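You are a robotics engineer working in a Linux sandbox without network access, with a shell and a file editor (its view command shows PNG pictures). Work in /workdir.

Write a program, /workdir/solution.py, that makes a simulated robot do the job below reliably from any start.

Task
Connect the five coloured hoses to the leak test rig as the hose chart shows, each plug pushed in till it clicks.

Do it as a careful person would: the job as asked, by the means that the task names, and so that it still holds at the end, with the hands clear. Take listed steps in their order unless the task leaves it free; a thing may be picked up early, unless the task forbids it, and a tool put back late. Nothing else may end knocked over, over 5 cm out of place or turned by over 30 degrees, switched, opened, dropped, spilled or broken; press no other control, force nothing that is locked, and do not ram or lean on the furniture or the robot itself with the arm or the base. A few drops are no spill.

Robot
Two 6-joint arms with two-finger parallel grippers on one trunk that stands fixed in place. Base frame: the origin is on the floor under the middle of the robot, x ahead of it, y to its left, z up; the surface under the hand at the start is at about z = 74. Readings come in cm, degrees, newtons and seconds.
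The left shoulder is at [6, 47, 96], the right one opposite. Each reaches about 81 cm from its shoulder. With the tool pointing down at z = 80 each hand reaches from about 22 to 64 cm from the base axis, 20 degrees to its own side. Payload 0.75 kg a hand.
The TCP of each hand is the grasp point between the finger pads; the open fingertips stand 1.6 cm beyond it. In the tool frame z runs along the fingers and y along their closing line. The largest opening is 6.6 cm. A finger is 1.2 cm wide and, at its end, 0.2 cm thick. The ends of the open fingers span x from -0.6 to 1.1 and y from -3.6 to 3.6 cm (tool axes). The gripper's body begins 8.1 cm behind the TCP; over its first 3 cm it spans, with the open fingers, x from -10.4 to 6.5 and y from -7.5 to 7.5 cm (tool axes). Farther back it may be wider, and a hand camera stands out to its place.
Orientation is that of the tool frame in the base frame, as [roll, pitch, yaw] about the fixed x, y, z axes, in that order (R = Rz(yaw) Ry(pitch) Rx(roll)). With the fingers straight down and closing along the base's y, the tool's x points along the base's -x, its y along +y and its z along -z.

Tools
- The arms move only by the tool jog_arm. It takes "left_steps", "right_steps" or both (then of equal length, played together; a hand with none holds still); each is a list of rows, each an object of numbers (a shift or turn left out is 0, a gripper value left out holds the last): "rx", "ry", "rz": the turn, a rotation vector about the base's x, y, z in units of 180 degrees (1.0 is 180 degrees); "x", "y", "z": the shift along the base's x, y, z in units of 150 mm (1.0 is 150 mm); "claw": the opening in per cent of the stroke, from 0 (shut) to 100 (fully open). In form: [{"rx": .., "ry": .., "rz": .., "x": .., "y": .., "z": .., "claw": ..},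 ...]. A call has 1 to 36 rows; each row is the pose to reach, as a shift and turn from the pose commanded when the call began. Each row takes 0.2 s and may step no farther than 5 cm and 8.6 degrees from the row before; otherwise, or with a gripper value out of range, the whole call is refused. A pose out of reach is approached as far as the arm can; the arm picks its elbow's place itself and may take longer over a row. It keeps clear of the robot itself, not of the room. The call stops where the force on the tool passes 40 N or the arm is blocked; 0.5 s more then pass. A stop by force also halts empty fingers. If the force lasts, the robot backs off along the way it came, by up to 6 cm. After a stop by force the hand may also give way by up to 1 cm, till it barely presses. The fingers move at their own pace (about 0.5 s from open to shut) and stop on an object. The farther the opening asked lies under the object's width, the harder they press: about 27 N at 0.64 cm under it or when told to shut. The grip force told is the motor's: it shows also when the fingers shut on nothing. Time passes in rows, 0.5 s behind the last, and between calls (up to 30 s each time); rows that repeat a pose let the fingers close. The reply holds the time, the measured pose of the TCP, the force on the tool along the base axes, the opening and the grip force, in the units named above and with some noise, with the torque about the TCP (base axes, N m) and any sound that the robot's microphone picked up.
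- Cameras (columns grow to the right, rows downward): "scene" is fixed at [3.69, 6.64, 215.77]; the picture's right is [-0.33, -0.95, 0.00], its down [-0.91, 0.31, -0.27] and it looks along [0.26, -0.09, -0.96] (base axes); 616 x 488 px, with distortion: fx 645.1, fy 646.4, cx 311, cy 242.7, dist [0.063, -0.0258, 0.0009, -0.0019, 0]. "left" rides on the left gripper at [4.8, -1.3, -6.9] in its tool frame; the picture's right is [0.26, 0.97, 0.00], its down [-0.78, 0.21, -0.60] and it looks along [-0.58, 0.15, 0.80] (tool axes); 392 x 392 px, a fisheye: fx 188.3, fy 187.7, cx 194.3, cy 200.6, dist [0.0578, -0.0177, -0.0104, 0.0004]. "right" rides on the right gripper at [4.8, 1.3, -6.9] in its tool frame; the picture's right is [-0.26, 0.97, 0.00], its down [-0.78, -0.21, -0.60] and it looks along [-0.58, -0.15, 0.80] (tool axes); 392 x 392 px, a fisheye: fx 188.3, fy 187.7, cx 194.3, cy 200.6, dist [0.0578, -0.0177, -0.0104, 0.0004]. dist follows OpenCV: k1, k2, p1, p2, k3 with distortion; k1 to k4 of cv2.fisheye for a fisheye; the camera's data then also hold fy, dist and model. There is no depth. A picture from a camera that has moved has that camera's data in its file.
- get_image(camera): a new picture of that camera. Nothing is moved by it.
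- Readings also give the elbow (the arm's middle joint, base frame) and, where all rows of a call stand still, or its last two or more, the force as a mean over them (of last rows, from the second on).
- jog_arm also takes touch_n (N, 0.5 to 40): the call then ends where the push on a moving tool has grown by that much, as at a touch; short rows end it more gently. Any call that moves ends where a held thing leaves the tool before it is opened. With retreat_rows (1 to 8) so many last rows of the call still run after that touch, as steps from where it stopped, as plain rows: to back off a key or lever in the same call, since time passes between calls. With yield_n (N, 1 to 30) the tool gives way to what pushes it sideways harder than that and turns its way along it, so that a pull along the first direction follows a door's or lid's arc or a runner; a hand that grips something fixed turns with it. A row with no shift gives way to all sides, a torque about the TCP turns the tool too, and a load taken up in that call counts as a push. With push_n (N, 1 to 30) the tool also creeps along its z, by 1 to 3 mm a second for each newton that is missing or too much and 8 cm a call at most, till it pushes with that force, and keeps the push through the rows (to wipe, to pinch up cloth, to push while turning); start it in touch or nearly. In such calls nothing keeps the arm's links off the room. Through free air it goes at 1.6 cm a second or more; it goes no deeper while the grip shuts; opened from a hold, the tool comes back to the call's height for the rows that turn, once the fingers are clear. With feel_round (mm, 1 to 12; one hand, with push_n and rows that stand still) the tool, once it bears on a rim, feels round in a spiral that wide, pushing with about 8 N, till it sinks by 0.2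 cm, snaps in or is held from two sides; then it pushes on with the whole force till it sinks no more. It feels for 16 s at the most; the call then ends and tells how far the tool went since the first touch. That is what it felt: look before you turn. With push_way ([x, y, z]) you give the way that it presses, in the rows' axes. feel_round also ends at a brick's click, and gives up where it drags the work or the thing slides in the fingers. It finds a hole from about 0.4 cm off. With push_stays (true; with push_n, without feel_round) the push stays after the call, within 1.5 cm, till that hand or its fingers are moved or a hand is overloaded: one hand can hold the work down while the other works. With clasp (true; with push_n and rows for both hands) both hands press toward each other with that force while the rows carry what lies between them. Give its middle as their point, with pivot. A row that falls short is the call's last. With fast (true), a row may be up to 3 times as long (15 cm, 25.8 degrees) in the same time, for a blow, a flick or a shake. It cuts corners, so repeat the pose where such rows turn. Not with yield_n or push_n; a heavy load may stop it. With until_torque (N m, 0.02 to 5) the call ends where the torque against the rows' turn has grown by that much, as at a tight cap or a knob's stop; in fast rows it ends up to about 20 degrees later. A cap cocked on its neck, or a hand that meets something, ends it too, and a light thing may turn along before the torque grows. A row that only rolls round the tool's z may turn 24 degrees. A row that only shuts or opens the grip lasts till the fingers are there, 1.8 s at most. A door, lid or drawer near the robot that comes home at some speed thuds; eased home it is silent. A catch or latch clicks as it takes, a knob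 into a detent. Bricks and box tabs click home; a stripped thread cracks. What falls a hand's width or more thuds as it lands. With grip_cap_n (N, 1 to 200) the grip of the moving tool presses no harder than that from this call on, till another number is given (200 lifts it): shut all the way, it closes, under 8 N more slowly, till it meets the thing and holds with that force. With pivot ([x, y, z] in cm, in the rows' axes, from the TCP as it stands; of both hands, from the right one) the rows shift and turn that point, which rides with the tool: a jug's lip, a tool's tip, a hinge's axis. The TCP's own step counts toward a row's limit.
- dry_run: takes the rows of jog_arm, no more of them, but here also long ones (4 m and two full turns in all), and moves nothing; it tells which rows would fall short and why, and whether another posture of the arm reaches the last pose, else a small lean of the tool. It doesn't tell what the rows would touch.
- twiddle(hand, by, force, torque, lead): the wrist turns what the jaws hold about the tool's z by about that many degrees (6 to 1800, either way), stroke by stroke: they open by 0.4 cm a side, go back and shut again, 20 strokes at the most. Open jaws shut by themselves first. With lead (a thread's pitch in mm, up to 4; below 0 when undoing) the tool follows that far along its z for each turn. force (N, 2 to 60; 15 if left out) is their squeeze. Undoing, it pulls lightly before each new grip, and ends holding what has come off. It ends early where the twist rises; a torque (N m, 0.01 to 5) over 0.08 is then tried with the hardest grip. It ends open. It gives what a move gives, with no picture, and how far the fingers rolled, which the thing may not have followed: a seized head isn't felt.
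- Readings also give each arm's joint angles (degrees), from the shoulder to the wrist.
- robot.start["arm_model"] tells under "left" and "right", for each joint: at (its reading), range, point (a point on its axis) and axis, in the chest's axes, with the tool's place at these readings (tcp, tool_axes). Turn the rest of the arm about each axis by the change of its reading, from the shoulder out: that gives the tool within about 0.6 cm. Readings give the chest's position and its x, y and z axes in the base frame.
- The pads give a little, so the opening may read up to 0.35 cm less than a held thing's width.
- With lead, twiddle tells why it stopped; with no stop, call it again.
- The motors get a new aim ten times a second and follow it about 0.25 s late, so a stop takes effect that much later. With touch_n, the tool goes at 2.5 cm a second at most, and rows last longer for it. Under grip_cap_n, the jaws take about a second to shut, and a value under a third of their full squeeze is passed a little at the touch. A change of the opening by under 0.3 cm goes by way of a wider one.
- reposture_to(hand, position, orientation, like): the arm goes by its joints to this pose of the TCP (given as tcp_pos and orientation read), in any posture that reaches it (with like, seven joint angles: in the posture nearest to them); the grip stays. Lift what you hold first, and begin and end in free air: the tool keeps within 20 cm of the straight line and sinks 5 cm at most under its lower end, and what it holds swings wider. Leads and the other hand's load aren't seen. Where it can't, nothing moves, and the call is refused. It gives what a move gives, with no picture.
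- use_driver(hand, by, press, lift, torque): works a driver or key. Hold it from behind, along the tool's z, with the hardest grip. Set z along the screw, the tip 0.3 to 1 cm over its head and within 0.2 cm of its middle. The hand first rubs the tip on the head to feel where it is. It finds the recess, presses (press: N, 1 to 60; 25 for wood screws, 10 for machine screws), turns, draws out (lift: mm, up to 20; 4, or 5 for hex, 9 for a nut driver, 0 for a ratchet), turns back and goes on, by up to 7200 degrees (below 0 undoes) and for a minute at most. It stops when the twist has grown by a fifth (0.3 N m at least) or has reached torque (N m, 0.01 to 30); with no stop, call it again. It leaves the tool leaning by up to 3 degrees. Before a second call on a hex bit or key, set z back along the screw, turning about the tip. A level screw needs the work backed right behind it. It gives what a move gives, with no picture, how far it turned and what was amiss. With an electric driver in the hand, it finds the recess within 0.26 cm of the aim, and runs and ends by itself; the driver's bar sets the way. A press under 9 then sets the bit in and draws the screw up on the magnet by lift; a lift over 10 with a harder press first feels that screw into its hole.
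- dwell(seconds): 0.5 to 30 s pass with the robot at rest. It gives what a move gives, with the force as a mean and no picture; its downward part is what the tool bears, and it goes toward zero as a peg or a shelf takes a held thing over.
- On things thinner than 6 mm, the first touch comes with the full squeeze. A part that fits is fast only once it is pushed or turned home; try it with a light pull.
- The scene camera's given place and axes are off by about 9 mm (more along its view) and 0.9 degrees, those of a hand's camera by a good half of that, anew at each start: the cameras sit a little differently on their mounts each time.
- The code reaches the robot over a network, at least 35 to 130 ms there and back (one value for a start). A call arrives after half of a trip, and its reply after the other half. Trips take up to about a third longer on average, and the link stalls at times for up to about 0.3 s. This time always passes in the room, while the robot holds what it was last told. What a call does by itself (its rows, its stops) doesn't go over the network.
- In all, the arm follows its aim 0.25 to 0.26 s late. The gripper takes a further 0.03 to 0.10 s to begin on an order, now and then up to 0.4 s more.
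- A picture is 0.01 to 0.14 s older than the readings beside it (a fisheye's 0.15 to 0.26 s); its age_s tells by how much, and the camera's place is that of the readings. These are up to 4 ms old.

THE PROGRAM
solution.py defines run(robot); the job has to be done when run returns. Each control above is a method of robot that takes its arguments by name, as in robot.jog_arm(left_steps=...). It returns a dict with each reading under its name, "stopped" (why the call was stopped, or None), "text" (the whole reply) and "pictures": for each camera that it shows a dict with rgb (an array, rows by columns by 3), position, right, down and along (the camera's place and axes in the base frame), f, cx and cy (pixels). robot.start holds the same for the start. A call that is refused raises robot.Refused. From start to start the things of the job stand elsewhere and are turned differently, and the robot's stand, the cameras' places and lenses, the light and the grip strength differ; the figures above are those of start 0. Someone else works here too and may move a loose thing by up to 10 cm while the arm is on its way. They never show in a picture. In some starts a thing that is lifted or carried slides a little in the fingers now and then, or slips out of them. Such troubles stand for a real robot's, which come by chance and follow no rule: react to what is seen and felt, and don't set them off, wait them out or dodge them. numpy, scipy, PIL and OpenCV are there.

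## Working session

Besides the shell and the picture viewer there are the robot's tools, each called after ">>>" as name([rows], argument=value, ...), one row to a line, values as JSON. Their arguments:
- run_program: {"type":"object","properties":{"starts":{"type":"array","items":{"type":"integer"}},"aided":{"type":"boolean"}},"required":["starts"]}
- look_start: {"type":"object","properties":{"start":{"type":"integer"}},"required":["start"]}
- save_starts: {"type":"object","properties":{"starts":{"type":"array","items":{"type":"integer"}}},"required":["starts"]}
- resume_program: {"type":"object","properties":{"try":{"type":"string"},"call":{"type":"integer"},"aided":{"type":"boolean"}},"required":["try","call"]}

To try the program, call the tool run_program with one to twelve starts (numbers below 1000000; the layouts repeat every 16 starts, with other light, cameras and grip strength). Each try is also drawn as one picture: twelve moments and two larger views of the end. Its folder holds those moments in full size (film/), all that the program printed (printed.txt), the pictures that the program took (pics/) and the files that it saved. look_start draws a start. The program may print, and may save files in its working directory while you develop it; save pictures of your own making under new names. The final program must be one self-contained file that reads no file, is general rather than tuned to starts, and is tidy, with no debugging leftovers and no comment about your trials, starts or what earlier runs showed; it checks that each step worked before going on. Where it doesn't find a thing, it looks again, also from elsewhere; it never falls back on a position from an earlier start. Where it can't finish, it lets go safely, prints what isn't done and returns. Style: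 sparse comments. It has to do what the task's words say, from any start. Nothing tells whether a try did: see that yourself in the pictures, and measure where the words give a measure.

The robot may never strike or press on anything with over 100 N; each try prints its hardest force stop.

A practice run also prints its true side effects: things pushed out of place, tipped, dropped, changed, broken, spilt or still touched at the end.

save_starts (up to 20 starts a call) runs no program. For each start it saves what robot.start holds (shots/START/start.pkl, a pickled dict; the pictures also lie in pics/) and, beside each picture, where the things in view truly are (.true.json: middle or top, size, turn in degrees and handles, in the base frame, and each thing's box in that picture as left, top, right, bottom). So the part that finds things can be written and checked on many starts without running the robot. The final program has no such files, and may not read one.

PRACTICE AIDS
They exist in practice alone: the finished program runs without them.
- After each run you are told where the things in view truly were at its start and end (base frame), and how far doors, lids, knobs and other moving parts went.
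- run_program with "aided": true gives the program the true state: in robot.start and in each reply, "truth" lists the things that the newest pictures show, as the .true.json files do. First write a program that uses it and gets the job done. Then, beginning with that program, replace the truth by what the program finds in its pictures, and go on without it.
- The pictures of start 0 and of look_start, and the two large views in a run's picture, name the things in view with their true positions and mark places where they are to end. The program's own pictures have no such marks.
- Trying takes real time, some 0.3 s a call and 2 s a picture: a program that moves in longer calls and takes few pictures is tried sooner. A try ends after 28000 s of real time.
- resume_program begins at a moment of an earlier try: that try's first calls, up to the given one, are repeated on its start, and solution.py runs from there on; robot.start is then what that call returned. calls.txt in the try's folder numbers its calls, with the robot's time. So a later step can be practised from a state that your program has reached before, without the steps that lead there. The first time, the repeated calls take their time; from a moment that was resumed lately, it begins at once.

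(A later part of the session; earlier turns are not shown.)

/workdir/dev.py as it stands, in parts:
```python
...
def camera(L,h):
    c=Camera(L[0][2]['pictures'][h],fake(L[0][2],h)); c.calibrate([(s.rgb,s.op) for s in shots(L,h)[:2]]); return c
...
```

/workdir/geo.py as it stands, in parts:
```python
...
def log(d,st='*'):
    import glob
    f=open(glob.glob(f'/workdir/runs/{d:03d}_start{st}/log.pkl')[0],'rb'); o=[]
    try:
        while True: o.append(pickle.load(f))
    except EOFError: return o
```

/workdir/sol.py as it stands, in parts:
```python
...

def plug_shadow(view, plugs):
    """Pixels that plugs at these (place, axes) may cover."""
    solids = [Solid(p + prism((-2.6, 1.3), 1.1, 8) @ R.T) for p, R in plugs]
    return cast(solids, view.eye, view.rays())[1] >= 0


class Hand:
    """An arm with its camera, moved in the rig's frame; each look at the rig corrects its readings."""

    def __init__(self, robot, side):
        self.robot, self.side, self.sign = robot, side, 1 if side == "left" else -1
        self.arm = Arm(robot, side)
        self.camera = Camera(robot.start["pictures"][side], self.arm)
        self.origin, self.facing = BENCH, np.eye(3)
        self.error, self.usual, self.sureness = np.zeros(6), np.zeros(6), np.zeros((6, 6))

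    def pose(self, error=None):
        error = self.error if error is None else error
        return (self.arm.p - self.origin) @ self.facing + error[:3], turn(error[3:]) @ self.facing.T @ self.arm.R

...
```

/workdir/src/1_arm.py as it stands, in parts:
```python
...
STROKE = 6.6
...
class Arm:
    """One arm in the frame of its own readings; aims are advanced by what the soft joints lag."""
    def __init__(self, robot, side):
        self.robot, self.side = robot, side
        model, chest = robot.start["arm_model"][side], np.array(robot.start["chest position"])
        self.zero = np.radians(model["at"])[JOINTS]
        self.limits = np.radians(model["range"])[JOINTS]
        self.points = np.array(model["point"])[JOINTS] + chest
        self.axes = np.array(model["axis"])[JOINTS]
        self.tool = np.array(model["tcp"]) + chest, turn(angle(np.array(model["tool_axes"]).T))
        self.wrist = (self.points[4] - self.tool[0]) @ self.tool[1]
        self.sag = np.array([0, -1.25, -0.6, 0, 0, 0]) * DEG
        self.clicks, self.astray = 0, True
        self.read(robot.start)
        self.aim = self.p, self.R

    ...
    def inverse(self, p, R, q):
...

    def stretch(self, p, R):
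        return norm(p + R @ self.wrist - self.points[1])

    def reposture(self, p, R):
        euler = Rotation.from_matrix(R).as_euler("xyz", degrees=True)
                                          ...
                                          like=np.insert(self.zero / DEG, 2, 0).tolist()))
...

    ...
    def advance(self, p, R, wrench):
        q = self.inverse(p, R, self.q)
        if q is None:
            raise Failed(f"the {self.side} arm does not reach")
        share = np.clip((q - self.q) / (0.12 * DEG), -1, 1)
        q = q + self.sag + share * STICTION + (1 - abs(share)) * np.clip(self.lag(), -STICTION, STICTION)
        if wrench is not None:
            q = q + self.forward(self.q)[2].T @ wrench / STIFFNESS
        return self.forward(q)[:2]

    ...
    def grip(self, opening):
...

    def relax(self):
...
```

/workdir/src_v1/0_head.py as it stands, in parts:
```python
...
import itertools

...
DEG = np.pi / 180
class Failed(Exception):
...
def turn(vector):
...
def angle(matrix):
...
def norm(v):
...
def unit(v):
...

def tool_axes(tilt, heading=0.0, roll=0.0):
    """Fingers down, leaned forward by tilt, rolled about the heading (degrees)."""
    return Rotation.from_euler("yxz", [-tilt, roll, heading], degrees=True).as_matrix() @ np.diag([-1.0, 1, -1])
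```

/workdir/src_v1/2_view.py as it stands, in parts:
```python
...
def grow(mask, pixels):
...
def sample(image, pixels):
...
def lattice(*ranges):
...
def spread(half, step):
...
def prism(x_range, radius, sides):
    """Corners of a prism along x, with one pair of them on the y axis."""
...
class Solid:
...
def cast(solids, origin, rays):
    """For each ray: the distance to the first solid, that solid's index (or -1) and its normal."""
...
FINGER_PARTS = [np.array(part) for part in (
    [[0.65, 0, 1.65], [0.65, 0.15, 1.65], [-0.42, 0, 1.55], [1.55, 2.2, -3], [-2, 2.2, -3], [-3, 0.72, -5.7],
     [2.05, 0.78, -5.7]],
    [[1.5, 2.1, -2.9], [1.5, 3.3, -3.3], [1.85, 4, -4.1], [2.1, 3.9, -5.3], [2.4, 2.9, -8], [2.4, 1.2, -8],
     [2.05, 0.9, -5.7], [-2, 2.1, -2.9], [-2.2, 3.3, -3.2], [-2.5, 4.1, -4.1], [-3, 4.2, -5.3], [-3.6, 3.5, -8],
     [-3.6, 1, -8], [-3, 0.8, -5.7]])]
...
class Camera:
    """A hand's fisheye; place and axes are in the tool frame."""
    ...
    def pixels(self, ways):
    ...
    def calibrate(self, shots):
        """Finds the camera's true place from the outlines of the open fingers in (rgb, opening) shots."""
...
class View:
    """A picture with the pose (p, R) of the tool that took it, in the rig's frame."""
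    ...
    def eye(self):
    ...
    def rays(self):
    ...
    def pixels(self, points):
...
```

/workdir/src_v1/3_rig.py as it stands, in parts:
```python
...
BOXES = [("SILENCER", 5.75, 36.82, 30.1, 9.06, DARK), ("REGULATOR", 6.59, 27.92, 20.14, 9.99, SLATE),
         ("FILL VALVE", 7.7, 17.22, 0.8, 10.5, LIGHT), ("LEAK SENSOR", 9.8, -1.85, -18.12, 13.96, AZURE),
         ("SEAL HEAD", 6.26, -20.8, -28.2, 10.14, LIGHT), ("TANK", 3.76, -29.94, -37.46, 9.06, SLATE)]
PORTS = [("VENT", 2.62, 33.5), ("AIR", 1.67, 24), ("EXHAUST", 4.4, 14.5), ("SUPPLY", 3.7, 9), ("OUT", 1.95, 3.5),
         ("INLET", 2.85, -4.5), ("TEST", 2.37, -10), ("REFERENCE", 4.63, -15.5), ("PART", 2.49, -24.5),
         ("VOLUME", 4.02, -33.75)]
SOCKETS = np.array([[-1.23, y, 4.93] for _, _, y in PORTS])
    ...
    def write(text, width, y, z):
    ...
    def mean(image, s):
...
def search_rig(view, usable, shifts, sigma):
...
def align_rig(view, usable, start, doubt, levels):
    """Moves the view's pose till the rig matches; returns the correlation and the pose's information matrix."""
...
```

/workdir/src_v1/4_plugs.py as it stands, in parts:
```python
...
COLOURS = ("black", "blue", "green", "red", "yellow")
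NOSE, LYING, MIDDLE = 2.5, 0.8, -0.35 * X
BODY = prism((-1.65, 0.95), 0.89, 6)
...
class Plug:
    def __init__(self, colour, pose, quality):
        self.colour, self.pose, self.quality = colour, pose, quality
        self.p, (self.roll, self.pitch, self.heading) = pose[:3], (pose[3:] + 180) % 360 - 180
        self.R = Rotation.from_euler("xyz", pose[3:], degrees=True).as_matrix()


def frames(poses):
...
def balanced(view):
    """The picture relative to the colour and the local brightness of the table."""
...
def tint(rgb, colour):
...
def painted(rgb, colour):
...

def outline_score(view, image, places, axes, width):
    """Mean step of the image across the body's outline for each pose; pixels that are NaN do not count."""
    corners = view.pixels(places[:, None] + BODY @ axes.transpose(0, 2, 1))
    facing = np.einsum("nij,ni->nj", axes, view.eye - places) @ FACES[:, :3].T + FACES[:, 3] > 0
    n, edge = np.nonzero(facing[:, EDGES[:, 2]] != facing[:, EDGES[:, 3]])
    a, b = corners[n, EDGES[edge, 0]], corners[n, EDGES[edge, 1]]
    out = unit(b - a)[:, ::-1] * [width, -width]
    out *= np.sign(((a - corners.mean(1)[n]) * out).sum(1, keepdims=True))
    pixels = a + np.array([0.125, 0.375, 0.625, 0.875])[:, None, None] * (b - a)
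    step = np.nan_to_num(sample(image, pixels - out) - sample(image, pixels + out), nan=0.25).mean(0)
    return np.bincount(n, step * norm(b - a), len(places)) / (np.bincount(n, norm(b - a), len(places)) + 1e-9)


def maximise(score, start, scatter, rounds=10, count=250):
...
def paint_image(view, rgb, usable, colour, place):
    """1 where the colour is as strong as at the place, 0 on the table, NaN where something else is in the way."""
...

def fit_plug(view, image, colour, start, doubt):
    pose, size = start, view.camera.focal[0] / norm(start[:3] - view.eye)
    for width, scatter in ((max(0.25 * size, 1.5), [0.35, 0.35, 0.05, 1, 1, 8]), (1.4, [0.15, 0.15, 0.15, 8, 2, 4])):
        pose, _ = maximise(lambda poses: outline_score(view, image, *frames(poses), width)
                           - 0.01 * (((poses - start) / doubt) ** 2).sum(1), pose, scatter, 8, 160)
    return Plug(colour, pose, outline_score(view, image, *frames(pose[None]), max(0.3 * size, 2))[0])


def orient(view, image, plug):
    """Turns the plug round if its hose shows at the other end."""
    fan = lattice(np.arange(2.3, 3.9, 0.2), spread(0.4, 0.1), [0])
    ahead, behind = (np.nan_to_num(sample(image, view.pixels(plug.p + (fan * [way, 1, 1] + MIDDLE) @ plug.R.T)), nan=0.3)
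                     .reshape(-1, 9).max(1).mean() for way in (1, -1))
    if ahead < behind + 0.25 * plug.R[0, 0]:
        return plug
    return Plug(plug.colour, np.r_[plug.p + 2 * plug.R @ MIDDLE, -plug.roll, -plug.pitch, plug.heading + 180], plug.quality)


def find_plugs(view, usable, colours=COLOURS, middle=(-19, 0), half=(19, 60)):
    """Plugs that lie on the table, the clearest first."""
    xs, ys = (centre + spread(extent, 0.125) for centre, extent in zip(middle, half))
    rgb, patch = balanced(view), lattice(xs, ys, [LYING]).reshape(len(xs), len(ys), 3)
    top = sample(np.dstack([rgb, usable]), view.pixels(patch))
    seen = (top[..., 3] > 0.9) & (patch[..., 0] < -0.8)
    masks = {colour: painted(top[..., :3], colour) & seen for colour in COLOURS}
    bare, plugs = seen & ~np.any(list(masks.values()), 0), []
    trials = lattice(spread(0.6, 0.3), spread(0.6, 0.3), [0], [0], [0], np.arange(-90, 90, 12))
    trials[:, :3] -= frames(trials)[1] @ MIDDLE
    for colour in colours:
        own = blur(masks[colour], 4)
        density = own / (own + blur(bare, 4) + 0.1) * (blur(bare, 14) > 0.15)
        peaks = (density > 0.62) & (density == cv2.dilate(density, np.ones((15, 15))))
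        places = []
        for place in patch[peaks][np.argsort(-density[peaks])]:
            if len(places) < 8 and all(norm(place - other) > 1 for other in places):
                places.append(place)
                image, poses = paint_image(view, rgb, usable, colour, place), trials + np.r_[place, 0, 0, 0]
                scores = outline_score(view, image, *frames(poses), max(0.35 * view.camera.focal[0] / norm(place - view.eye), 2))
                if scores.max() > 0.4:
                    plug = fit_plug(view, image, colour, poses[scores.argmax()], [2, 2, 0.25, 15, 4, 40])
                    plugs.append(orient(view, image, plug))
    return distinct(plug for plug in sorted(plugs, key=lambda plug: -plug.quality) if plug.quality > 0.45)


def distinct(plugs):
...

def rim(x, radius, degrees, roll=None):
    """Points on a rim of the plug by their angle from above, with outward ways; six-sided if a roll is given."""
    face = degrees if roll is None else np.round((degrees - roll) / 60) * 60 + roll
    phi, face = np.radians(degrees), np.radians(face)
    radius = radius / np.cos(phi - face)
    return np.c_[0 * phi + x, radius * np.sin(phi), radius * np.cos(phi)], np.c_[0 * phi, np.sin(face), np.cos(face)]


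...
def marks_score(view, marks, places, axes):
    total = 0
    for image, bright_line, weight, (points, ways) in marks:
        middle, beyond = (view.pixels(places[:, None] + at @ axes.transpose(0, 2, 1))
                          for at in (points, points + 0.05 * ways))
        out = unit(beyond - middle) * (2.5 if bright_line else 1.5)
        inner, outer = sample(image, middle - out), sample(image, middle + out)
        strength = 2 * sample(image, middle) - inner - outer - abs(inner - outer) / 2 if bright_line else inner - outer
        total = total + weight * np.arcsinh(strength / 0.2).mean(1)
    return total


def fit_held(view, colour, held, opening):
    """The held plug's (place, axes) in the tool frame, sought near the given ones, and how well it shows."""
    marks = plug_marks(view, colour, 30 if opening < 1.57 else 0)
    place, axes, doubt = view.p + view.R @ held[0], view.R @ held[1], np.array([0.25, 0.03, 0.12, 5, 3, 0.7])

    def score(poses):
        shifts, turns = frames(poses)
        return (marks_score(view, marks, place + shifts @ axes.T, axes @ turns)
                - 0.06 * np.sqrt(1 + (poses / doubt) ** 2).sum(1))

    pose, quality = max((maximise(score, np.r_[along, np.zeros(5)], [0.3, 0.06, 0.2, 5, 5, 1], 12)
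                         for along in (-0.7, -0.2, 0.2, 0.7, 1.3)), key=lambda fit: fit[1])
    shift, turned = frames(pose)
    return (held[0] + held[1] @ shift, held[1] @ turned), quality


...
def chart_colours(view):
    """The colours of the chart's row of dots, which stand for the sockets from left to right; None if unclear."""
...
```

```bash
cd /workdir && python3 - <<'E'
import re
def sub(f,a,b):
    s=open(f).read(); assert s.count(a)==1,(f,a,s.count(a)); open(f,'w').write(s.replace(a,b))
sub('src/0_head.py','''def tool_axes(tilt, heading=0.0, roll=0.0):
    """Fingers down, leaned forward by tilt, rolled about the heading (degrees)."""
    return Rotation.from_euler("yxz", [-tilt, roll, heading], degrees=True).as_matrix() @ np.diag([-1.0, 1, -1])
''','''def dot(a, b):
    return (a * b).sum(-1)


def beyond(value, limit):
    return np.maximum(value - limit, 0)


def wrapped(degrees):
    return (degrees + 180) % 360 - 180


def about(axis, degrees):
    return turn(np.multiply.outer(np.radians(degrees), axis))


def tool_axes(tilt, heading=0.0, roll=0.0):
    """Fingers down, leaned forward by tilt, rolled about the heading (degrees)."""
    return about(Z, heading) @ about(X, roll) @ about(Y, 180 - tilt)


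def between(a, b, count):
    way = angle(b[1] @ a[1].T)
    return [(a[0] + k * (b[0] - a[0]), turn(k * way) @ a[1]) for k in np.linspace(0, 1, count + 1)[1:]]


def cheapest(costs, extra, most=60):
    """The least of costs[k] + extra(k) and its k; extra is worked out only where it can matter."""
    best = np.inf, None
    for k in np.argsort(costs)[:most]:
        if costs[k] + 0.2 >= best[0]:
            break
        total = costs[k] + extra(k)
        if total < best[0]:
            best = total, k
    return best
''')
sub('src/1_arm.py','''    def stretch(self, p, R):
        return norm(p + R @ self.wrist - self.points[1])
''','''    def reserve(self, p, R):
        """How much farther the wrist could be from the shoulder."""
        return sum(self.links) - norm(p + R @ self.wrist - self.points[1])

    def effort(self, p, R):
        """How awkward these poses are for the joints; infinite where the arm should not go."""
        (upper, fore), way, fingers = self.links, p + R @ self.wrist - self.points[1], R[..., 2]
        length, out = norm(way)[..., None], unit(way)
        up = unit(Z - out * out[..., 2:])
        dip = np.arccos(np.clip((fore ** 2 + length ** 2 - upper ** 2) / (2 * fore * length), -1, 1))
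        forearm, under = out * np.cos(dip) - up * np.sin(dip), -out * np.sin(dip) - up * np.cos(dip)
        hinge, reserve = unit(np.cross(forearm, fingers)), self.reserve(p, R)
        bend, swing, spin = (np.degrees(np.arccos(np.clip(dot(a, b), -1, 1))) for a, b in (
            (forearm, fingers), (hinge, np.cross(forearm, under)), (hinge, R[..., 1])))
        cost = beyond(4.5, reserve) ** 2 / 3 + beyond(22, bend) ** 2 / 30 + beyond(swing, 90) ** 2 / 300
        return np.where((reserve > 1) & (bend > 8) & (bend < 116) & (swing < 130) & (spin < 160), cost, np.inf)
''')
sub('src/1_arm.py','''        self.sag = np.array([0, -1.25''','''        self.links = norm(self.points[[1, 4]] - self.points[2])
        self.sag = np.array([0, -1.25''')
sub('src/1_arm.py','''        if q is None:
            raise Failed(f"the {self.side} arm does not reach")''','''        if q is None or self.reserve(p, R) < 0.3:
            raise Failed(f"the {self.side} arm does not reach")''')
f='src/4_plugs.py'
sub(f,'(pose[3:] + 180) % 360 - 180','wrapped(pose[3:])')
sub(f,'''def fit_plug(view, image, colour, start, doubt):
    pose, size = start, view.camera.focal[0] / norm(start[:3] - view.eye)
    for width, scatter in ((max(0.25 * size, 1.5), [0.35, 0.35, 0.05, 1, 1, 8]), (1.4, [0.15, 0.15, 0.15, 8, 2, 4])):
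        pose, _ = maximise(lambda poses: outline_score(view, image, *frames(poses), width)
                           - 0.01 * (((poses - start) / doubt) ** 2).sum(1), pose, scatter, 8, 160)
    return Plug(colour, pose, outline_score(view, image, *frames(pose[None]), max(0.3 * size, 2))[0])
''','''def fit_plug(shots, colour, start, doubt):
    """The plug that best suits these (view, paint image) shots; its quality is that in the last one."""
    def score(poses):
        return (sum(outline_score(*shot, poses, width) for shot in shots)
                - 0.03 * np.sqrt(1 + ((poses - start) / doubt) ** 2).sum(1))

    pose = start
    for width, scatter in ((0.25, [0.35, 0.35, 0.35, 1, 8, 8]), (0.1, [0.15, 0.15, 0.15, 10, 3, 4])):
        pose, _ = maximise(score, pose, np.minimum(scatter, doubt), 8, 160)
    return Plug(colour, pose, outline_score(*shots[-1], pose[None], 0.3)[0])
''')
sub(f,'''def outline_score(view, image, places, axes, width):
    """Mean step of the image across the body's outline for each pose; pixels that are NaN do not count."""
''','''def outline_score(view, image, poses, width):
    """Mean step of the image across the body's outline for each pose; pixels that are NaN do not count."""
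    places, axes = frames(poses)
    width = max(width * view.camera.focal[0] / norm(places[0] - view.eye), 1.1 + 3 * width)
''')
sub(f,'''                scores = outline_score(view, image, *frames(poses), max(0.35 * view.camera.focal[0] / norm(place - view.eye), 2))
                if scores.max() > 0.4:
                    plug = fit_plug(view, image, colour, poses[scores.argmax()], [2, 2, 0.25, 15, 4, 40])''','''                scores = outline_score(view, image, poses, 0.35)
                if scores.max() > 0.4:
                    plug = fit_plug([(view, image)], colour, poses[scores.argmax()], [2, 2, 0.15, 15, 3, 40])''')
sub(f,'middle=(-19, 0), half=(19, 60)','middle=(-17, 0), half=(17, 48)')
sub(f,'behind + 0.25 * plug.R[0, 0]','behind + 0.4 * plug.R[0, 0]')
sub(f,'''        middle, beyond = (view.pixels(places[:, None] + at @ axes.transpose(0, 2, 1))
                          for at in (points, points + 0.05 * ways))
        out = unit(beyond - middle) * (2.5 if bright_line else 1.5)''','''        middle, outside = (view.pixels(places[:, None] + at @ axes.transpose(0, 2, 1))
                           for at in (points, points + 0.05 * ways))
        out = unit(outside - middle) * (2.5 if bright_line else 1.5)''')
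sub(f,'''    shift, turned = frames(pose)
''','''    shift, turned = frames(pose * [1, 1, 1, 0, 1, 1])
''')
sub(f,'''def rim(x, radius''','''def plug_shadow(view, plugs):
    """Pixels that plugs at these (place, axes) may cover."""
    solids = [Solid(p + prism((-2.6, 1.3), 1.1, 8) @ R.T) for p, R in plugs]
    return cast(solids, view.eye, view.rays())[1] >= 0


def hose_points(view, usable, cells, ends):
    """Points over these cells where a hose shows; ends tells for each colour how many of its plugs are in the rig."""
    rgb, points = balanced(view), [np.zeros((0, 3))]
    lying, arching = (np.c_[cells, np.interp(cells[:, 0], (-19, -12, -6), heights)]
                      for heights in ((0.5, 0.5, 0.5), (0.5, 3.2, 4.9)))
    for colour, count in ends.items():
        mask = painted(rgb, colour) & usable
        for layer in ([lying], [lying, arching], [arching])[count]:
            points.append(layer[sample(mask, view.pixels(layer)) > 0.5])
    return np.concatenate(points)


def rim(x, radius''')
E
cat > src/5_hand.py <<'E'
# ---------------------------------------------------------------- hand

BENCH = np.array([55.0, 0, 74])
HOLD = 1.15 * Z
TRAVEL = 8
SEATED = SOCKETS - 1.1 * X
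HAND_POINTS = np.r_[lattice([-10.4, 6.5], [-4, 0, 4], [-8.1]), lattice([-4, 0, 4], [-7.5, 7.5], [-8.1]),
                    lattice([-3, 2], [-5.8, 0, 5.8], [-4.5])]
BLOCKS = np.array([(front, box[2], box[3], top) for box, topper in zip(BOXES, (13.5, 14.5, 14, 14, 12, 17))
                   for front, top in ((0, box[4]), (2, topper))])
FINGERS = [Solid(part) for part in FINGER_PARTS]
TILTS = np.array([0, 8, 15, 20, 25, 30, 35, 40])


def nominal_hold(tilt, along=-0.3, reverse=0):
    """The (place, axes) in the tool frame of a plug gripped this far ahead of its middle."""
    axes = tool_axes(tilt).T @ about(Z, reverse)
    return HOLD - along * axes[:, 0], axes


def carrying(held, point, heading=0.0, roll=0.0):
    """The tool pose that has the held plug level at this point."""
    R = about(Z, heading) @ about(X, roll) @ held[1].T
    return point - R @ held[0], R


def backed(pose, distance):
    return pose[0] - distance * pose[1][..., 2], pose[1]


def crowding(p, R, opening=3, ports=()):
    """A cost for the hand coming near the table, the rig or the plugs in these ports; infinite where it may hit them."""
    x, y, z = np.moveaxis(p[..., None] + R @ HAND_POINTS.T, -2, 0)[..., None]
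    front, left, right, top = BLOCKS.T
    gap = np.minimum(np.maximum.reduce([front - x, y - left, right - y, z - top]), z).min((-1, -2))
    knobs = np.vstack([SOCKETS + 0.8 * X] + [SEATED[port] + np.outer((0.5, -0.7, -1.7), X) for port in ports])
    knobs = (knobs - p[..., None, :]) @ R
    knobs[..., 1] = abs(knobs[..., 1]) - np.asarray(opening)[..., None] / 2
    room = np.min([(knobs @ part.planes[:, :3].T + part.planes[:, 3]).max(-1) for part in FINGERS], (0, -1)) - 0.9
    return np.where((gap > 0.5) & (room > -0.1), 2 * beyond(2, gap) ** 2 + 8 * beyond(0.7, room) ** 2, np.inf)


class Grasp:
    """A way to take a lying plug: the tool's pose, the ways to it and up from it, and how the plug is then held."""

    def __init__(self, pose, opening, tilt, heading, roll, along, reverse, lift):
        self.pose, self.opening = pose, opening
        place, axes = nominal_hold(tilt, along, reverse)
        self.held = place - lift * axes[:, 2], axes
        x, y, z = pose[0] + pose[1] @ self.held[0]
        out = pose[0] - np.clip(x + 7.8, 1, None) * X
        self.way_in = [backed(pose, 11), backed(pose, 4)]
        self.way_out = [(out + 0.6 * Z, pose[1]), (out + max(TRAVEL - z, 1) * Z, pose[1])]


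class Hand:
    """An arm with its camera, moved in the rig's frame; each look at the rig corrects its readings."""

    def __init__(self, robot, side, filled):
        self.robot, self.side, self.sign, self.filled = robot, side, 1 if side == "left" else -1, filled
        self.arm = Arm(robot, side)
        self.camera = Camera(robot.start["pictures"][side], self.arm)
        self.origin, self.facing, self.held = BENCH, np.eye(3), None
        self.error, self.usual, self.sureness = np.zeros(6), np.zeros(6), np.zeros((6, 6))

    def pose(self, error=None):
        error = self.error if error is None else error
        return (self.arm.p - self.origin) @ self.facing + error[:3], turn(error[3:]) @ self.facing.T @ self.arm.R

    def reading(self, p, R):
        return self.origin + (p - self.error[:3]) @ self.facing.T, self.facing @ turn(-self.error[3:]) @ R

    def station(self, x, y, z, tilt):
        """A pose x from the rig's front, y from the robot's middle to this hand's side, z over the table."""
        return np.array([x, ((BENCH - self.origin) @ self.facing)[1] + self.sign * y, z]), tool_axes(tilt)

    def move(self, *poses, **how):
        self.arm.move([self.reading(*pose) for pose in poses], **how)

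    def settle(self, pose, tolerance):
        for _ in range(5):
            self.move(pose, pace=1.5)
            if norm(self.pose()[0] - pose[0]) < tolerance:
                break

    def park(self, y=20):
        pose = self.station(-17, y, 21, 8)
        if norm(self.pose()[0] - pose[0]) > 3:
            self.move(pose, pace=4.5, opening=STROKE)
        if self.arm.astray:
            self.arm.reposture(*self.reading(*pose))

    def let_go(self):
        self.held = None
        self.arm.grip(max(2.8, self.arm.opening))
        p, R = self.pose()
        self.move(backed((p, R), max(4, (12 - p[2]) / -R[2, 2])), pace=2)

    def snap(self):
        self.arm.read(self.robot.dwell(seconds=0.5))
        return self.robot.get_image(camera=self.side)["pictures"][self.side]["rgb"]

    def locate(self, rgb):
        """Searches the whole bench for the rig."""
        view = View(self.camera, rgb, self.arm.opening, *self.pose())
        start = view.p, view.R
        search_rig(view, view.free, lattice(spread(12, 3), spread(18, 1), spread(4, 1)), 3)
        match, _ = align_rig(view, view.free, start, [10] * 3 + [5 * DEG] * 3, ((4, 1), (4, 1), (2, 1), (1, 1.2)))
        return view if match > 0.6 else None

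    def look(self):
        """A view placed by the rig in it."""
        view = View(self.camera, self.snap(), self.arm.opening, *self.pose(self.usual))
        start, doubt = (view.p, view.R), np.array([0.5] * 3 + [1.2 * DEG] * 3)
        plugs = [(SEATED[port], np.eye(3)) for port in self.filled]
        held = [(view.p + view.R @ self.held[0], view.R @ self.held[1])] if self.held else []
        rgb = balanced(view)
        hoses = painted(rgb, "red") | painted(rgb, "green") | (tint(rgb, "yellow") > 0.3)
        usable = view.free & ~grow(hoses, 2) & ~plug_shadow(view, plugs + held)
        search_rig(view, usable, lattice(spread(1, 1), spread(1.5, 0.25), spread(1.5, 0.25)), 2.5)
        view.match, information = align_rig(view, usable, start, doubt, ((2, 1.2), (1, 1.2), (1, 1.2)))
        p, R = self.pose(np.zeros(6))
        error = np.r_[view.p - p, angle(view.R @ R.T)]
        view.placed = view.match > 0.5 and norm((error - self.usual) / doubt) < 7
        if view.placed:
            weight = np.linalg.inv(np.linalg.inv(information + 1e-3 * np.eye(6)) + np.diag((doubt / 2) ** 2))
            self.sureness = 0.75 * self.sureness + weight
            self.usual = self.usual + np.linalg.solve(self.sureness + np.diag(doubt ** -2), weight @ (error - self.usual))
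            self.error = error
        view.p, view.R = self.pose()
        view.usable = view.free & ~plug_shadow(view, plugs)
        return view

    def effort(self, p, R, opening=3):
        return self.arm.effort(*self.reading(p, R)) + crowding(p, R, opening, self.filled)

    def way_effort(self, *poses):
        steps = [step for a, b in zip(poses, poses[1:]) for step in between(a, b, 6)]
        return self.effort(*map(np.array, zip(*steps)), 2).max()

    def peer(self, point):
        """Looks down on the point from as nearly above as the arm reaches."""
        back, aside, tilt, heading = lattice(np.arange(0, 16, 2), np.arange(0, 21, 2), (0, 8, 16), (0, 20, 40)).T
        R = tool_axes(tilt, -self.sign * heading)
        eyes = np.c_[min(point[0] - 1, -10) - back, point[1] + self.sign * aside, 19 + 0 * back]
        p, middle = eyes - R @ self.camera.place, R @ self.camera.axes[:, 2]
        cost = np.hypot(back, aside) / 2 + heading / 25 + 20 * beyond(0.78, dot(unit(point - eyes), middle))
        best = np.argmin(cost + self.effort(p, R))
        self.move((p[best], R[best]), pace=4.5, opening=STROKE)
        return self.look()

    def plan_insertion(self, held, port):
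        """The least effort of putting a plug so held into the port, and the roll for it."""
        rolls = -self.sign * np.arange(-10, 36, 5)
        costs = abs(rolls) / 15 + abs(rolls / 22) ** 3 + np.maximum(
            *(self.effort(*carrying(held, SEATED[port] - gap * X, 0, rolls), 2.8) for gap in (0, 3.5)))
        return costs.min(), rolls[costs.argmin()]

    def way_to_port(self, held, port):
        front = carrying(held, SOCKETS[port] - (NOSE + 2) * X, 0, self.plan_insertion(held, port)[1])
        return [(front[0] + (TRAVEL - SOCKETS[port, 2]) * Z - X, front[1]), front]

    def plan_grasp(self, plug, port=None, litter=np.zeros((0, 3)), whim=0):
        """The cheapest (cost, grasp), fit for the port if one is given; whim varies the choice after failures."""
        skews = np.array([0, -15, 15, -30, 30])
        options = lattice(TILTS, (0, -12, 12, -24, 24), skews, (0, 180) if port is None else [0], (-0.3, -1, 0.3), (3, 2.4))
        tilt, roll, skew, reverse, along, opening = options.T
        cost = ((roll / 14) ** 2 + (skew / 20) ** 2 + 1.5 * abs(along + 0.3) + 2 * beyond(along, 0) + 2 * (3 - opening)
                + min(whim, 3) * np.random.default_rng(whim).random(len(options)) ** 0.3 * 2)
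        heading, opening = plug.heading + skew + reverse, opening + abs(skew) / 35
        R = tool_axes(tilt, heading, roll)
        lift = beyond(opening / 2 * np.sin(abs(roll) * DEG) + 0.55, plug.p[2])
        p = plug.p + np.outer(along, plug.R[:, 0]) - R @ HOLD - lift[:, None] * tool_axes(0, heading, roll)[..., 2]
        ahead, aside, _ = np.moveaxis((litter - (p + R @ HOLD)[:, None]) @ about(Z, heading), -1, 0)
        under = (np.clip(1.5 - abs(ahead + 0.2), 0, 0.5) * np.clip(abs(aside) - 0.4, 0, 0.4)
                 * np.clip(opening[:, None] / 2 + 0.55 - abs(aside), 0, 0.5))
        cost = cost + under @ np.where(litter[:, 2] < 2, 6, 2) + self.effort(p, R, opening)
        if port is None:
            cost += abs(tilt - 15) / 20
        else:
            entering = np.array([self.plan_insertion(nominal_hold(option), port)[0] for option in TILTS])
            cost += abs(tilt - 29) / 5 + entering[np.searchsorted(TILTS, tilt)]

        def grasp(k):
            return Grasp((p[k], R[k]), opening[k], tilt[k], heading[k], roll[k], along[k], reverse[k], lift[k])

        def ways(k):
            way = grasp(k)
            onward = [] if port is None else self.way_to_port(way.held, port)
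            return self.way_effort(self.station(-17, 20, 21, 8), *way.way_in, way.pose, *way.way_out, *onward) / 2

        total, best = cheapest(cost, ways)
        return total, None if best is None else grasp(best)


E
cat > src/6_job.py <<'E'
# ---------------------------------------------------------------- job

PUSHES = ((0.4, 0), (0.8, 5), (1, 10), (1.1, 14), (1.2, 18), (1.3, 22), (1.4, 26))
PROBES = 0.2 * np.array([0 * Z, 0 * Z, Z, -Z, Y, -Y])
TABLE = lattice(np.arange(-26, -2, 0.25), np.arange(-46, 46, 0.25))
MOST_ROUNDS = 45


class Job:
    def __init__(self, robot):
        self.robot, self.chart, self.views = robot, None, []
        self.filled, self.checked = set(), set()
        self.hands = [Hand(robot, side, self.filled) for side in ("left", "right")]
        self.setbacks, self.phantoms = dict.fromkeys(COLOURS, 0), []
        self.colour = None

    def open_ports(self, colour):
        return [port for port, name in enumerate(self.chart) if name == colour and port not in self.filled]

    def ends(self, without=None):
        return {colour: 2 - len(self.open_ports(colour)) for colour in COLOURS if colour != without}

    def find_rig(self):
        views = []
        for hand in self.hands:
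            shots = [(self.robot.start["pictures"][hand.side]["rgb"], hand.arm.opening)]
            for x, y, z, tilt in ((32, 20, 104, 55), (30, 16, 110, 45), (38, 24, 100, 55)):
                hand.arm.reposture([x, hand.sign * y, z], tool_axes(tilt))
                shots.append((hand.snap(), hand.arm.opening))
                hand.camera.calibrate(shots)
                view = hand.locate(shots[-1][0])
                if view:
                    views.append(view)
                    break
            else:
                raise Failed("the rig was not found")
        read, seen = np.array([hand.arm.p for hand in self.hands]), np.array([view.p for view in views])
        yaw = np.arcsin(np.cross(unit(seen[0] - seen[1]), unit(read[0] - read[1]))[2])
        facing = turn(yaw * Z * (abs(yaw) > 3 * DEG))
        for hand, view in zip(self.hands, views):
            hand.origin, hand.facing = np.r_[(read - seen @ facing.T).mean(0)[:2], BENCH[2]], facing
            p, R = hand.pose()
            hand.error = hand.usual = np.r_[view.p - p, angle(view.R @ R.T)]

    def read_chart(self):
        for place, hand in itertools.product(((-8, 14, 30, 65), (-5, 10, 27, 75), (-12, 18, 34, 60)), self.hands):
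            self.engage(hand, hand.station(*place)[0])
            hand.move(hand.station(*place))
            self.chart = chart_colours(hand.look())
            if self.chart:
                return
        raise Failed("the chart could not be read")

    def engage(self, hand, *points):
        """Takes the other hand out of the way of work at these points."""
        other = self.hands[hand is self.hands[0]]
        reach = max(other.sign * (point[1] - other.station(0, 0, 0, 0)[0][1]) for point in points)
        other.park(20 if reach < -6 else 38)

    def nearest_hand(self, point):
        hand = max(self.hands, key=lambda hand: hand.arm.reserve(*hand.reading(point, tool_axes(0))))
        self.engage(hand, point)
        return hand

    def overview(self):
        for hand in sorted(self.hands, key=lambda hand: hand.pose()[0][2]):
            hand.park()
        self.views = [hand.look() for hand in self.hands]
        found = [(plug.quality - norm((plug.p - view.eye)[:2]) / 80, plug)
                 for view in self.views for plug in find_plugs(view, view.usable)]
        return distinct(plug for _, plug in sorted(found, key=lambda entry: -entry[0]))

    def credible(self, plugs, colour):
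        """The likeliest loose plugs of this colour, from left to right."""
        def credit(plug):
            return plug.quality - 0.15 * sum(old.colour == colour and norm(old.p - plug.p) < 1.5 for old in self.phantoms)

        own = sorted((plug for plug in plugs if plug.colour == colour and credit(plug) > 0.3), key=credit, reverse=True)
        return sorted(own[:len(self.open_ports(colour))], key=lambda plug: -plug.p[1])

    def choose(self, plugs):
        """The hose to work on: one that is begun, else the one that will least cover the other plugs."""
        def cost(colour):
            ports, own = self.open_ports(colour), self.credible(plugs, colour)
            delay = 10 * (self.setbacks[colour] // 4) + 6 * (len(ports) - len(own))
            if len(ports) == 1 or colour == self.colour or not own:
                return delay - 4
            sockets, now = SOCKETS[ports, 1], np.mean([plug.p[1] for plug in own])
            bend = [-22, 0.7 * sockets.mean() + 0.3 * now]
            legs = np.concatenate([np.linspace([-5, y], bend, 12) for y in sockets])
            cover = sum(np.exp(-norm(legs - plug.p[:2]).min() ** 2 / 18) for plug in plugs if plug.colour != colour)
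            return delay + cover - 3 * (abs(sockets.mean() - now) > 16 > abs(now) + 5)

        return min((colour for colour in COLOURS if self.open_ports(colour)), key=cost)

    def pair(self, own, ports):
        """Which plug goes next and where: so that its mate is pulled little and the hose, if it can be, not twisted."""
        if len(own) == 1:
            return own[0], min(ports, key=lambda port: abs(SOCKETS[port, 1] - own[0].p[1]))

        def cost(option):
            first, end = option
            plug, mate, y = own[first], own[1 - first], SOCKETS[ports[end], 1]
            crosses = (y - mate.p[1]) * (plug.p[1] - mate.p[1]) < 0
            return 4 * (first != end) + 6 * crosses + beyond(abs(y - mate.p[1]), 20) + beyond(mate.p[0], -9) / 2

        first, end = min(itertools.product((0, 1), repeat=2), key=cost)
        return own[first], ports[end]

    def search(self, colour):
        """Looks closely for plugs that the overview did not show: in their sockets, then all over the table."""
        ports = self.open_ports(colour)
        for port in ports:
            view = self.check(port)
            own = self.credible(find_plugs(view, view.usable, [colour]), colour)
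            if own or port in self.filled:
                return own
        for x, y in sorted(lattice((-9, -22), spread(36, 12)), key=lambda at: abs(at[1] - SOCKETS[ports, 1].mean())):
            point = np.array([x, y, 0])
            view = self.nearest_hand(point).peer(point)
            own = self.credible(find_plugs(view, view.usable, [colour]), colour)
            if own:
                return own
        raise Failed(f"a {colour} plug was not found")

    def examine(self, hand, plug):
        """The plug as seen from above, and that view."""
        view = hand.peer(plug.p)
        near = [other for other in find_plugs(view, view.usable, [plug.colour], plug.p[:2], (6, 6))
                if norm(other.p - plug.p) < 3.5]
        if not near:
            self.phantoms.append(plug)
            raise Failed(f"the {plug.colour} plug is not where it seemed to be")
        return min(near, key=lambda other: norm(other.p - plug.p) / 10 - other.quality), view

    def pick(self, hand, plug, above, grasp):
        colour = plug.colour
        hand.move(*grasp.way_in, opening=grasp.opening + 0.5)
        view = hand.look()
        shots = [(shot, paint_image(shot, balanced(shot), shot.usable, colour, plug.p)) for shot in (above, view)]
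        both = fit_plug(shots, colour, plug.pose, [1, 1, 0.6, 15, 8, 10])
        close = fit_plug(shots[1:], colour, both.pose, [0.4, 0.4, 0.05, 15, 1, 2])
        if close.quality < 0.3:
            raise Failed(f"the {colour} plug is no longer there")
        shift = close.p - plug.p
        if close.p[2] < LYING + 0.35:
            shift[2] = LYING - plug.p[2]
        pose = grasp.pose[0] + shift, grasp.pose[1]
        hand.move(backed(pose, 2), pace=1.5, opening=grasp.opening)
        hand.settle(backed(pose, 0.9), 0.2)
        hand.move(pose, wrench=np.zeros(6))
        hand.arm.grip(0)
        if not 1.3 < hand.arm.opening < 1.95:
            raise Failed(f"the {colour} plug was not gripped well")
        hand.held = grasp.held
        hand.move((pose[0] + 0.2 * Z, pose[1]), *grasp.way_out, pace=2)

    def burdened(self, hand, colour):
        """Whether another hose lies across the held plug."""
        view = hand.look()
        body = Solid(view.p + (hand.held[0] + 0.85 * BODY @ hand.held[1].T) @ view.R.T)
        rgb = balanced(view)[view.free & (cast([body], view.eye, view.rays())[1] == 0)]
        foreign = np.any([painted(rgb, other) for other in COLOURS], 0) & ~painted(rgb, colour)
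        return foreign.mean() > 0.12

    def put_down(self, hand, colour, port, mates, away=0):
        """Lays the held plug on a clear spot from which it is easy to take to its port."""
        here = hand.pose()
        place, pointing = here[0] + here[1] @ hand.held[0], here[1] @ hand.held[1][:, 0]
        sides = np.argmin([norm(TABLE - view.eye[:2]) for view in self.views], 0)
        litter = [hose_points(view, view.free, TABLE[sides == k], self.ends(colour)) for k, view in enumerate(self.views)]
        litter += [np.linspace(p + NOSE * R[:, 0], p - 10 * R[:, 0], 15) for p, R in mates] + [SOCKETS]
        x, y, heading = lattice(np.arange(-21, -8), np.round(place[1]) + spread(24, 1), spread(100, 20)).T
        spots, axes = np.c_[x, y, 0 * x + LYING], about(Z, heading)[..., 0]
        room = KDTree(np.concatenate(litter)[:, :2]).query([(spots + k * axes)[:, :2] for k in (-1.5, 0, 1.2)])[0].min(0)
        moved = norm((spots - place)[:, :2])
        cost = (beyond(3.2, room) ** 2 + moved / 6 + 2 * beyond(away, moved) + abs(heading) / 40 + norm(axes - pointing)
                + beyond(abs(y), 36) + beyond(x, -12) / 2 + hand.effort(*carrying(hand.held, spots, heading)) / 2)
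        for p, _ in mates:
            cost += beyond(norm(spots - p), 22)
        onward = []
        for taker, tilt in itertools.product(self.hands, (20, 30, 38)):
            held = nominal_hold(tilt)
            pose = taker.reading(*carrying(held, spots, heading))
            short = 15 + 3 * beyond(1, taker.arm.reserve(*pose)) + abs(heading) / 10
            onward.append(taker.plan_insertion(held, port)[0] + abs(tilt - 30) / 5 + np.minimum(taker.arm.effort(*pose), short))

        def way(k):
            return [(here[0] + beyond(TRAVEL, place[2]) * Z - beyond(place[0], -7) * X, here[1])] + [
                carrying(hand.held, np.r_[spots[k, :2], z], heading[k]) for z in (TRAVEL, 2, LYING + 0.2)]

        _, best = cheapest(cost + np.min(onward, 0), lambda k: hand.way_effort(*way(k)) / 2)
        if best is None:
            raise Failed(f"there is no place to lay the {colour} plug down")
        *over, down = way(best)
        self.engage(hand, place, spots[best])
        hand.move(*over, pace=2.5)
        hand.move(down, wrench=np.zeros(6))
        hand.let_go()

    def insert(self, hand, colour, port):
        """Takes the held plug to the port and pushes it in; False if it is still in the hand, clear of the socket."""
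        hand.move(*self.way_to_port(hand, port), pace=2.5)
        roll = None
        for probe in [None, *PROBES]:
            view = hand.look()
            if hand.arm.opening < 1.25:
                raise Failed(f"the {colour} plug slipped out")
            held, quality = fit_held(view, colour, hand.held, hand.arm.opening)
            effort, best_roll = hand.plan_insertion(held, port)
            if quality < 1.6 or effort == np.inf or (HOLD - held[0]) @ held[1][:, 0] > 0.6:
                return False
            hand.held, roll = held, best_roll if roll is None or abs(roll - best_roll) > 5 else roll
            contact, R = carrying(held, SOCKETS[port] - NOSE * X, 0, roll)
            if probe is not None:
                hand.settle((contact + probe - 0.35 * X, R), 0.12)
                if self.push(hand, contact + probe, R):
                    self.filled.add(port)
                    hand.let_go()
                    return True
            hand.move((contact - 1.2 * X, R), pace=1)
        return False

    def way_to_port(self, hand, port):
        return hand.way_to_port(hand.held, port)

    def push(self, hand, contact, R):
        """Pushes ever harder from the pose at which the nose meets the socket; True at the click."""
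        arm, clicks = hand.arm, hand.arm.clicks
        way = hand.facing @ X
        wrench = np.r_[way, np.cross(arm.R @ hand.held[0], way)]
        for depth, force in PUSHES:
            try:
                hand.move((contact + max(depth, (hand.pose()[0] - contact)[0]) * X, R), wrench=force * wrench)
            except Failed:
                break
            on_rim = force >= 5 and (hand.pose()[0] - contact)[0] < (0.25 if force < 10 else 0.5)
            if arm.clicks > clicks or on_rim:
                break
        arm.relax()
        return arm.clicks > clicks

    def seat_gap(self, view, port):
        """How far the plug in this port stands out from home; None if the port is empty."""
        colour, start = self.chart[port], np.r_[SEATED[port] - 0.3 * X, 15, 0, 0]
        image = paint_image(view, balanced(view), view.free, colour, start[:3] + 2 * MIDDLE)
        plug = fit_plug([(view, image)], colour, start, [1.5, 0.3, 0.05, 30, 2, 3])
        return SEATED[port, 0] - plug.p[0] if plug.quality > 0.35 and abs(plug.p[1] - start[1]) < 0.5 else None

    def check(self, port):
        """Looks at the port and presses home a plug that has not clicked or stands out; returns the view."""
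        hand = self.nearest_hand(SEATED[port])
        view = hand.peer(SEATED[port])
        gap = self.seat_gap(view, port)
        if port in self.filled and gap is not None and gap < 0.3:
            self.checked.add(port)
            return view
        self.filled.discard(port)
        if gap is not None:
            self.press_home(hand, port, gap)
        return view

    def press_home(self, hand, port, gap):
        held = min((nominal_hold(tilt) for tilt in (30, 35, 25, 20)), key=lambda held: hand.plan_insertion(held, port)[0])
        contact, R = carrying(held, SOCKETS[port] - NOSE * X, 0, hand.plan_insertion(held, port)[1])
        pose = contact + (1.4 - gap) * X, R
        self.checked.clear()
        hand.move(backed(pose, 8), backed(pose, 3), opening=3)
        hand.look()
        hand.settle(pose, 0.15)
        hand.arm.grip(0)
        hand.held = held
        if hand.arm.opening > 1.25 and (self.push(hand, contact, R) or gap < 0.15):
            self.filled.add(port)
        hand.let_go()

    def connect(self, own):
        """Takes one of these plugs of a hose to its port or, if that cannot be done from where it lies, to a better place."""
        colour, whim = own[0].colour, self.setbacks[own[0].colour]
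        plug, port = self.pair(own, self.open_ports(colour))
        mates = [(mate.p, mate.R) for mate in own if mate is not plug]
        mates += [(SEATED[other], np.eye(3)) for other in self.filled if self.chart[other] == colour]

        def plan(hands, litter):
            plans = [(*hand.plan_grasp(plug, goal, litter, whim), hand, goal) for hand in hands for goal in (port, None)]
            best = min(plans, key=lambda plan: plan[0] + 12 * (plan[3] is None))
            if best[1] is None:
                raise Failed(f"no hand can take the {colour} plug where it lies")
            return best[1:]

        _, hand, _ = plan(self.hands, np.zeros((0, 3)))
        self.engage(hand, plug.p, SOCKETS[port])
        plug, view = self.examine(hand, plug)
        cells, usable = TABLE[norm(TABLE - plug.p[:2]) < 3.6], view.free & ~plug_shadow(view, [(plug.p, plug.R)])
        grasp, _, goal = plan([hand], hose_points(view, usable, cells, self.ends()))
        self.checked.clear()
        self.pick(hand, plug, view, grasp)
        if len(hose_points(view, view.free, cells, self.ends(colour))) > 10 and self.burdened(hand, colour):
            self.put_down(hand, colour, port, mates, 4)
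        elif goal is None or not self.insert(hand, colour, port):
            self.put_down(hand, colour, port, mates)

    def recover(self):
        """Lays down whatever a hand still holds and lifts the hands clear."""
        for hand in self.hands:
            p, R = hand.pose()
            if hand.held and hand.arm.opening > 0.3:
                back = p - beyond(p[0], -11) * X
                held, hand.held = hand.held, None
                hand.move((back, R), pace=1.5)
                hand.move((np.r_[back[:2], 2.5], R), pace=1.5, wrench=np.zeros(6))
            if p[2] < 11:
                hand.let_go()

    def step(self):
        self.recover()
        if len(self.filled) == len(PORTS):
            for port in sorted(self.filled - self.checked):
                self.check(port)
            return
        plugs, count = self.overview(), len(self.filled)
        colour = self.colour = self.choose(plugs)
        try:
            own = self.credible(plugs, colour) or self.search(colour)
            if own:
                self.connect(own)
        finally:
            self.setbacks[colour] = 0 if len(self.filled) > count else self.setbacks[colour] + 1

    def work(self):
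        self.find_rig()
        self.read_chart()
        for _ in range(MOST_ROUNDS):
            try:
                self.step()
            except (Failed, self.robot.Refused) as trouble:
                print(trouble)
            if len(self.checked) == len(PORTS):
                break
        self.recover()
        for hand in self.hands:
            hand.park()


def run(robot):
    job = Job(robot)
    try:
        job.work()
    except (Failed, robot.Refused) as trouble:
        print(trouble)
    missing = [PORTS[port][0] for port in range(len(PORTS)) if port not in job.filled]
    print("Not connected: " + ", ".join(missing) if missing else "All five hoses are connected.")
E
python3 - <<'E'
def sub(f,a,b):
    s=open(f).read(); assert s.count(a)==1,(f,a,s.count(a)); open(f,'w').write(s.replace(a,b))
f='/workdir/src/6_job.py'
sub(f,'''    def way_to_port(self, hand, port):
        return hand.way_to_port(hand.held, port)

''','')
sub(f,'self.way_to_port(hand, port)','hand.way_to_port(hand.held, port)')
open('/workdir/ed.py','w').write('''def sub(f,a,b):
    import glob
    f=glob.glob('/workdir/src/%s*'%f)[0] if len(str(f))==1 else f
    s=open(f).read(); assert s.count(a)==1,(f,a,s.count(a)); open(f,'w').write(s.replace(a,b))
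''')
E
./build.sh && cat > t20.py <<'E'
from dev import *
L=log(9,0); rb=types.SimpleNamespace(start=L[0][2],Refused=Exception)
J=Job(rb)
for h in J.hands: h.origin=np.array([57.,-5,74])
h=J.hands[0]; a=h.arm; print(a.links,a.wrist)
rg=np.random.default_rng(0)
for i in range(6):
    p=np.array([45,20,78])+rg.normal(size=3)*[5,12,1]; R=tool_axes(rg.uniform(0,40),rg.uniform(-90,90),rg.uniform(-20,20)); q=a.inverse(p,R,a.zero); print(None if q is None else q/DEG,a.reserve(p,R).round(1),a.effort(p,R))
for ox in (57,52):
  for oy in (-10,0,5):
    for h in J.hands: h.origin=np.array([ox,oy,74.])
    print(ox,oy,' '.join('%s%d:%.1f/%d'%min(((h.side[0],t,)+h.plan_insertion(nominal_hold(t),k) for h in J.hands for t in TILTS),key=lambda o:o[2]+abs(o[1]-29)/5) for k in range(10)))
for h in J.hands: h.origin=np.array([57,-5,74.])
t=time.time();n=0
for y,port in((30,1),(3,7),(-15,5),(-33,8)):
    print('y',y)
    for x in(-3,-5,-7,-10,-16):
        o=[]
        for hd in range(-180,180,30):
            pl=Plug('red',np.array([x,y,.8,0,0,hd]),1); c=[min(h.plan_grasp(pl,g)[0] for h in J.hands) for g in(port,None)]; o.append('%3.0f/%-3.0f'%tuple(c)); n+=1
        print('%3d'%x,*o)
print((time.time()-t)/n)
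E
python3 t20.py
```

```text
[30.59 29.99] [ -0.01   0.01 -19.97]
[35.82 51.41 62.72  0.02 82.39 92.06] 6.0 0.0
[ 33.6   37.73 104.95 -68.34  40.93 152.76] 19.1 0.0
[ 50.05  32.26 103.85  -7.46  48.63 120.43] 18.7 0.0
[22.87 33.85 97.78 -9.67 50.57 59.57] 16.5 0.0
[ 45.26  45.93  85.72 -49.31  56.94 107.68] 12.3 0.0
[ 49.17  28.36 116.01 -58.24  22.12 107.96] 23.6 0.0
57 -10 l30:0.0/0 l30:0.0/0 l30:0.2/0 r30:1.1/10 r30:0.0/0 r30:0.0/0 r30:0.0/0 r30:0.0/0 r30:0.6/-5 r30:3.5/25
57 0 l30:0.4/5 l30:0.0/0 l30:0.0/0 l30:0.0/0 l30:0.4/-5 r30:0.2/0 r30:0.0/0 r30:0.0/0 r30:0.3/-5 r30:2.0/-5
57 5 l30:0.8/10 l30:0.3/0 l30:0.0/0 l30:0.0/0 l30:0.0/0 l30:1.3/-15 r30:0.1/0 r30:0.0/0 r30:0.3/-5 r30:1.5/0
52 -10 l30:0.0/0 l30:0.0/0 l30:0.0/0 r30:0.1/0 r30:0.0/0 r30:0.0/0 r30:0.0/0 r30:0.0/0 r30:0.8/-10 r30:3.5/25
52 0 l30:0.6/5 l30:0.0/0 l30:0.0/0 l30:0.0/0 l30:0.0/0 r30:0.0/0 r30:0.0/0 r30:0.0/0 r30:0.3/-5 r30:2.2/-5
52 5 l30:0.9/10 l30:0.3/5 l30:0.0/0 l30:0.0/0 l30:0.0/0 l30:0.2/0 r30:0.0/0 r30:0.0/0 r30:0.3/-5 r30:1.8/0
y 30
 -3 inf/1   inf/2   inf/4    14/8     5/6     3/3     2/1     2/2     4/4     9/9   inf/6   inf/3  
 -5 inf/1    13/1     9/2     6/3     4/3     1/2     0/1     1/1     2/2     4/3    12/3   inf/2  
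 -7  14/0     8/1     5/1     3/1     1/1     1/1     1/0     0/0     1/1     1/1     7/1   inf/1  
-10   7/0     6/0     2/0     1/0     1/0     1/0     1/0     0/0     0/0     0/0     2/0    12/0  
-16   1/0     0/0     1/0     1/0     1/0     1/0     0/0     0/0     0/0     0/0     1/0     4/0  
y 3
 -3 inf/3   inf/2   inf/4   inf/9     7/4     4/2     3/2     2/2     4/4     9/9   inf/5   inf/3  
 -5 inf/1   inf/1   inf/2    12/3     5/2     2/1     1/1     1/1     1/2     4/3     9/2   inf/1  
 -7 inf/1   inf/1   inf/1     9/2     4/1     1/1     0/1     0/0     1/1     1/2     6/1    12/1  
-10   9/0   inf/0   inf/0     7/0     3/0     1/1     0/0     0/0     0/0     0/0     2/0     5/0  
-16   4/0   inf/0   inf/0     5/0     2/0     1/0     0/0     0/0     1/0     0/0     0/0     2/0  
y -15
 -3 inf/4   inf/4   inf/7     8/7     5/5     4/4     3/2     5/4     7/7    20/7   inf/5   inf/4  
 -5 inf/1   inf/3   inf/3     4/3     2/2     2/2     1/1     3/2     4/3     8/3    10/2   inf/2  
 -7 inf/1   inf/2     7/1     1/2     1/1     1/1     0/1     1/1     2/1     3/2     6/1     9/1  
-10  10/0   inf/0     3/0     1/0     0/0     0/0     0/0     2/0     1/0     0/0     2/0     5/0  
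-16   2/0   inf/0     1/0     0/0     0/0     0/0     0/0     2/0     1/0     0/0     0/0     1/0  
y -33
 -3 inf/3   inf/5   inf/7    13/12    5/5     3/2     2/2     5/4    10/5   inf/11  inf/6   inf/3  
 -5 inf/2   inf/2    14/2     5/3     2/2     1/1     1/1     4/2     4/2     6/3     9/2    16/1  
 -7  16/1    13/1     7/1     2/1     1/1     1/0     1/0     2/1     1/1     3/1     5/1    11/1  
-10  11/0    12/0     2/0     1/0     1/0     1/0     1/0     2/0     1/0     1/0     3/0     7/0  
-16   2/0     2/0     1/0     1/0     1/0     1/0     2/0     2/0     2/0     1/0     1/0     1/0  
0.0784724473953247
```

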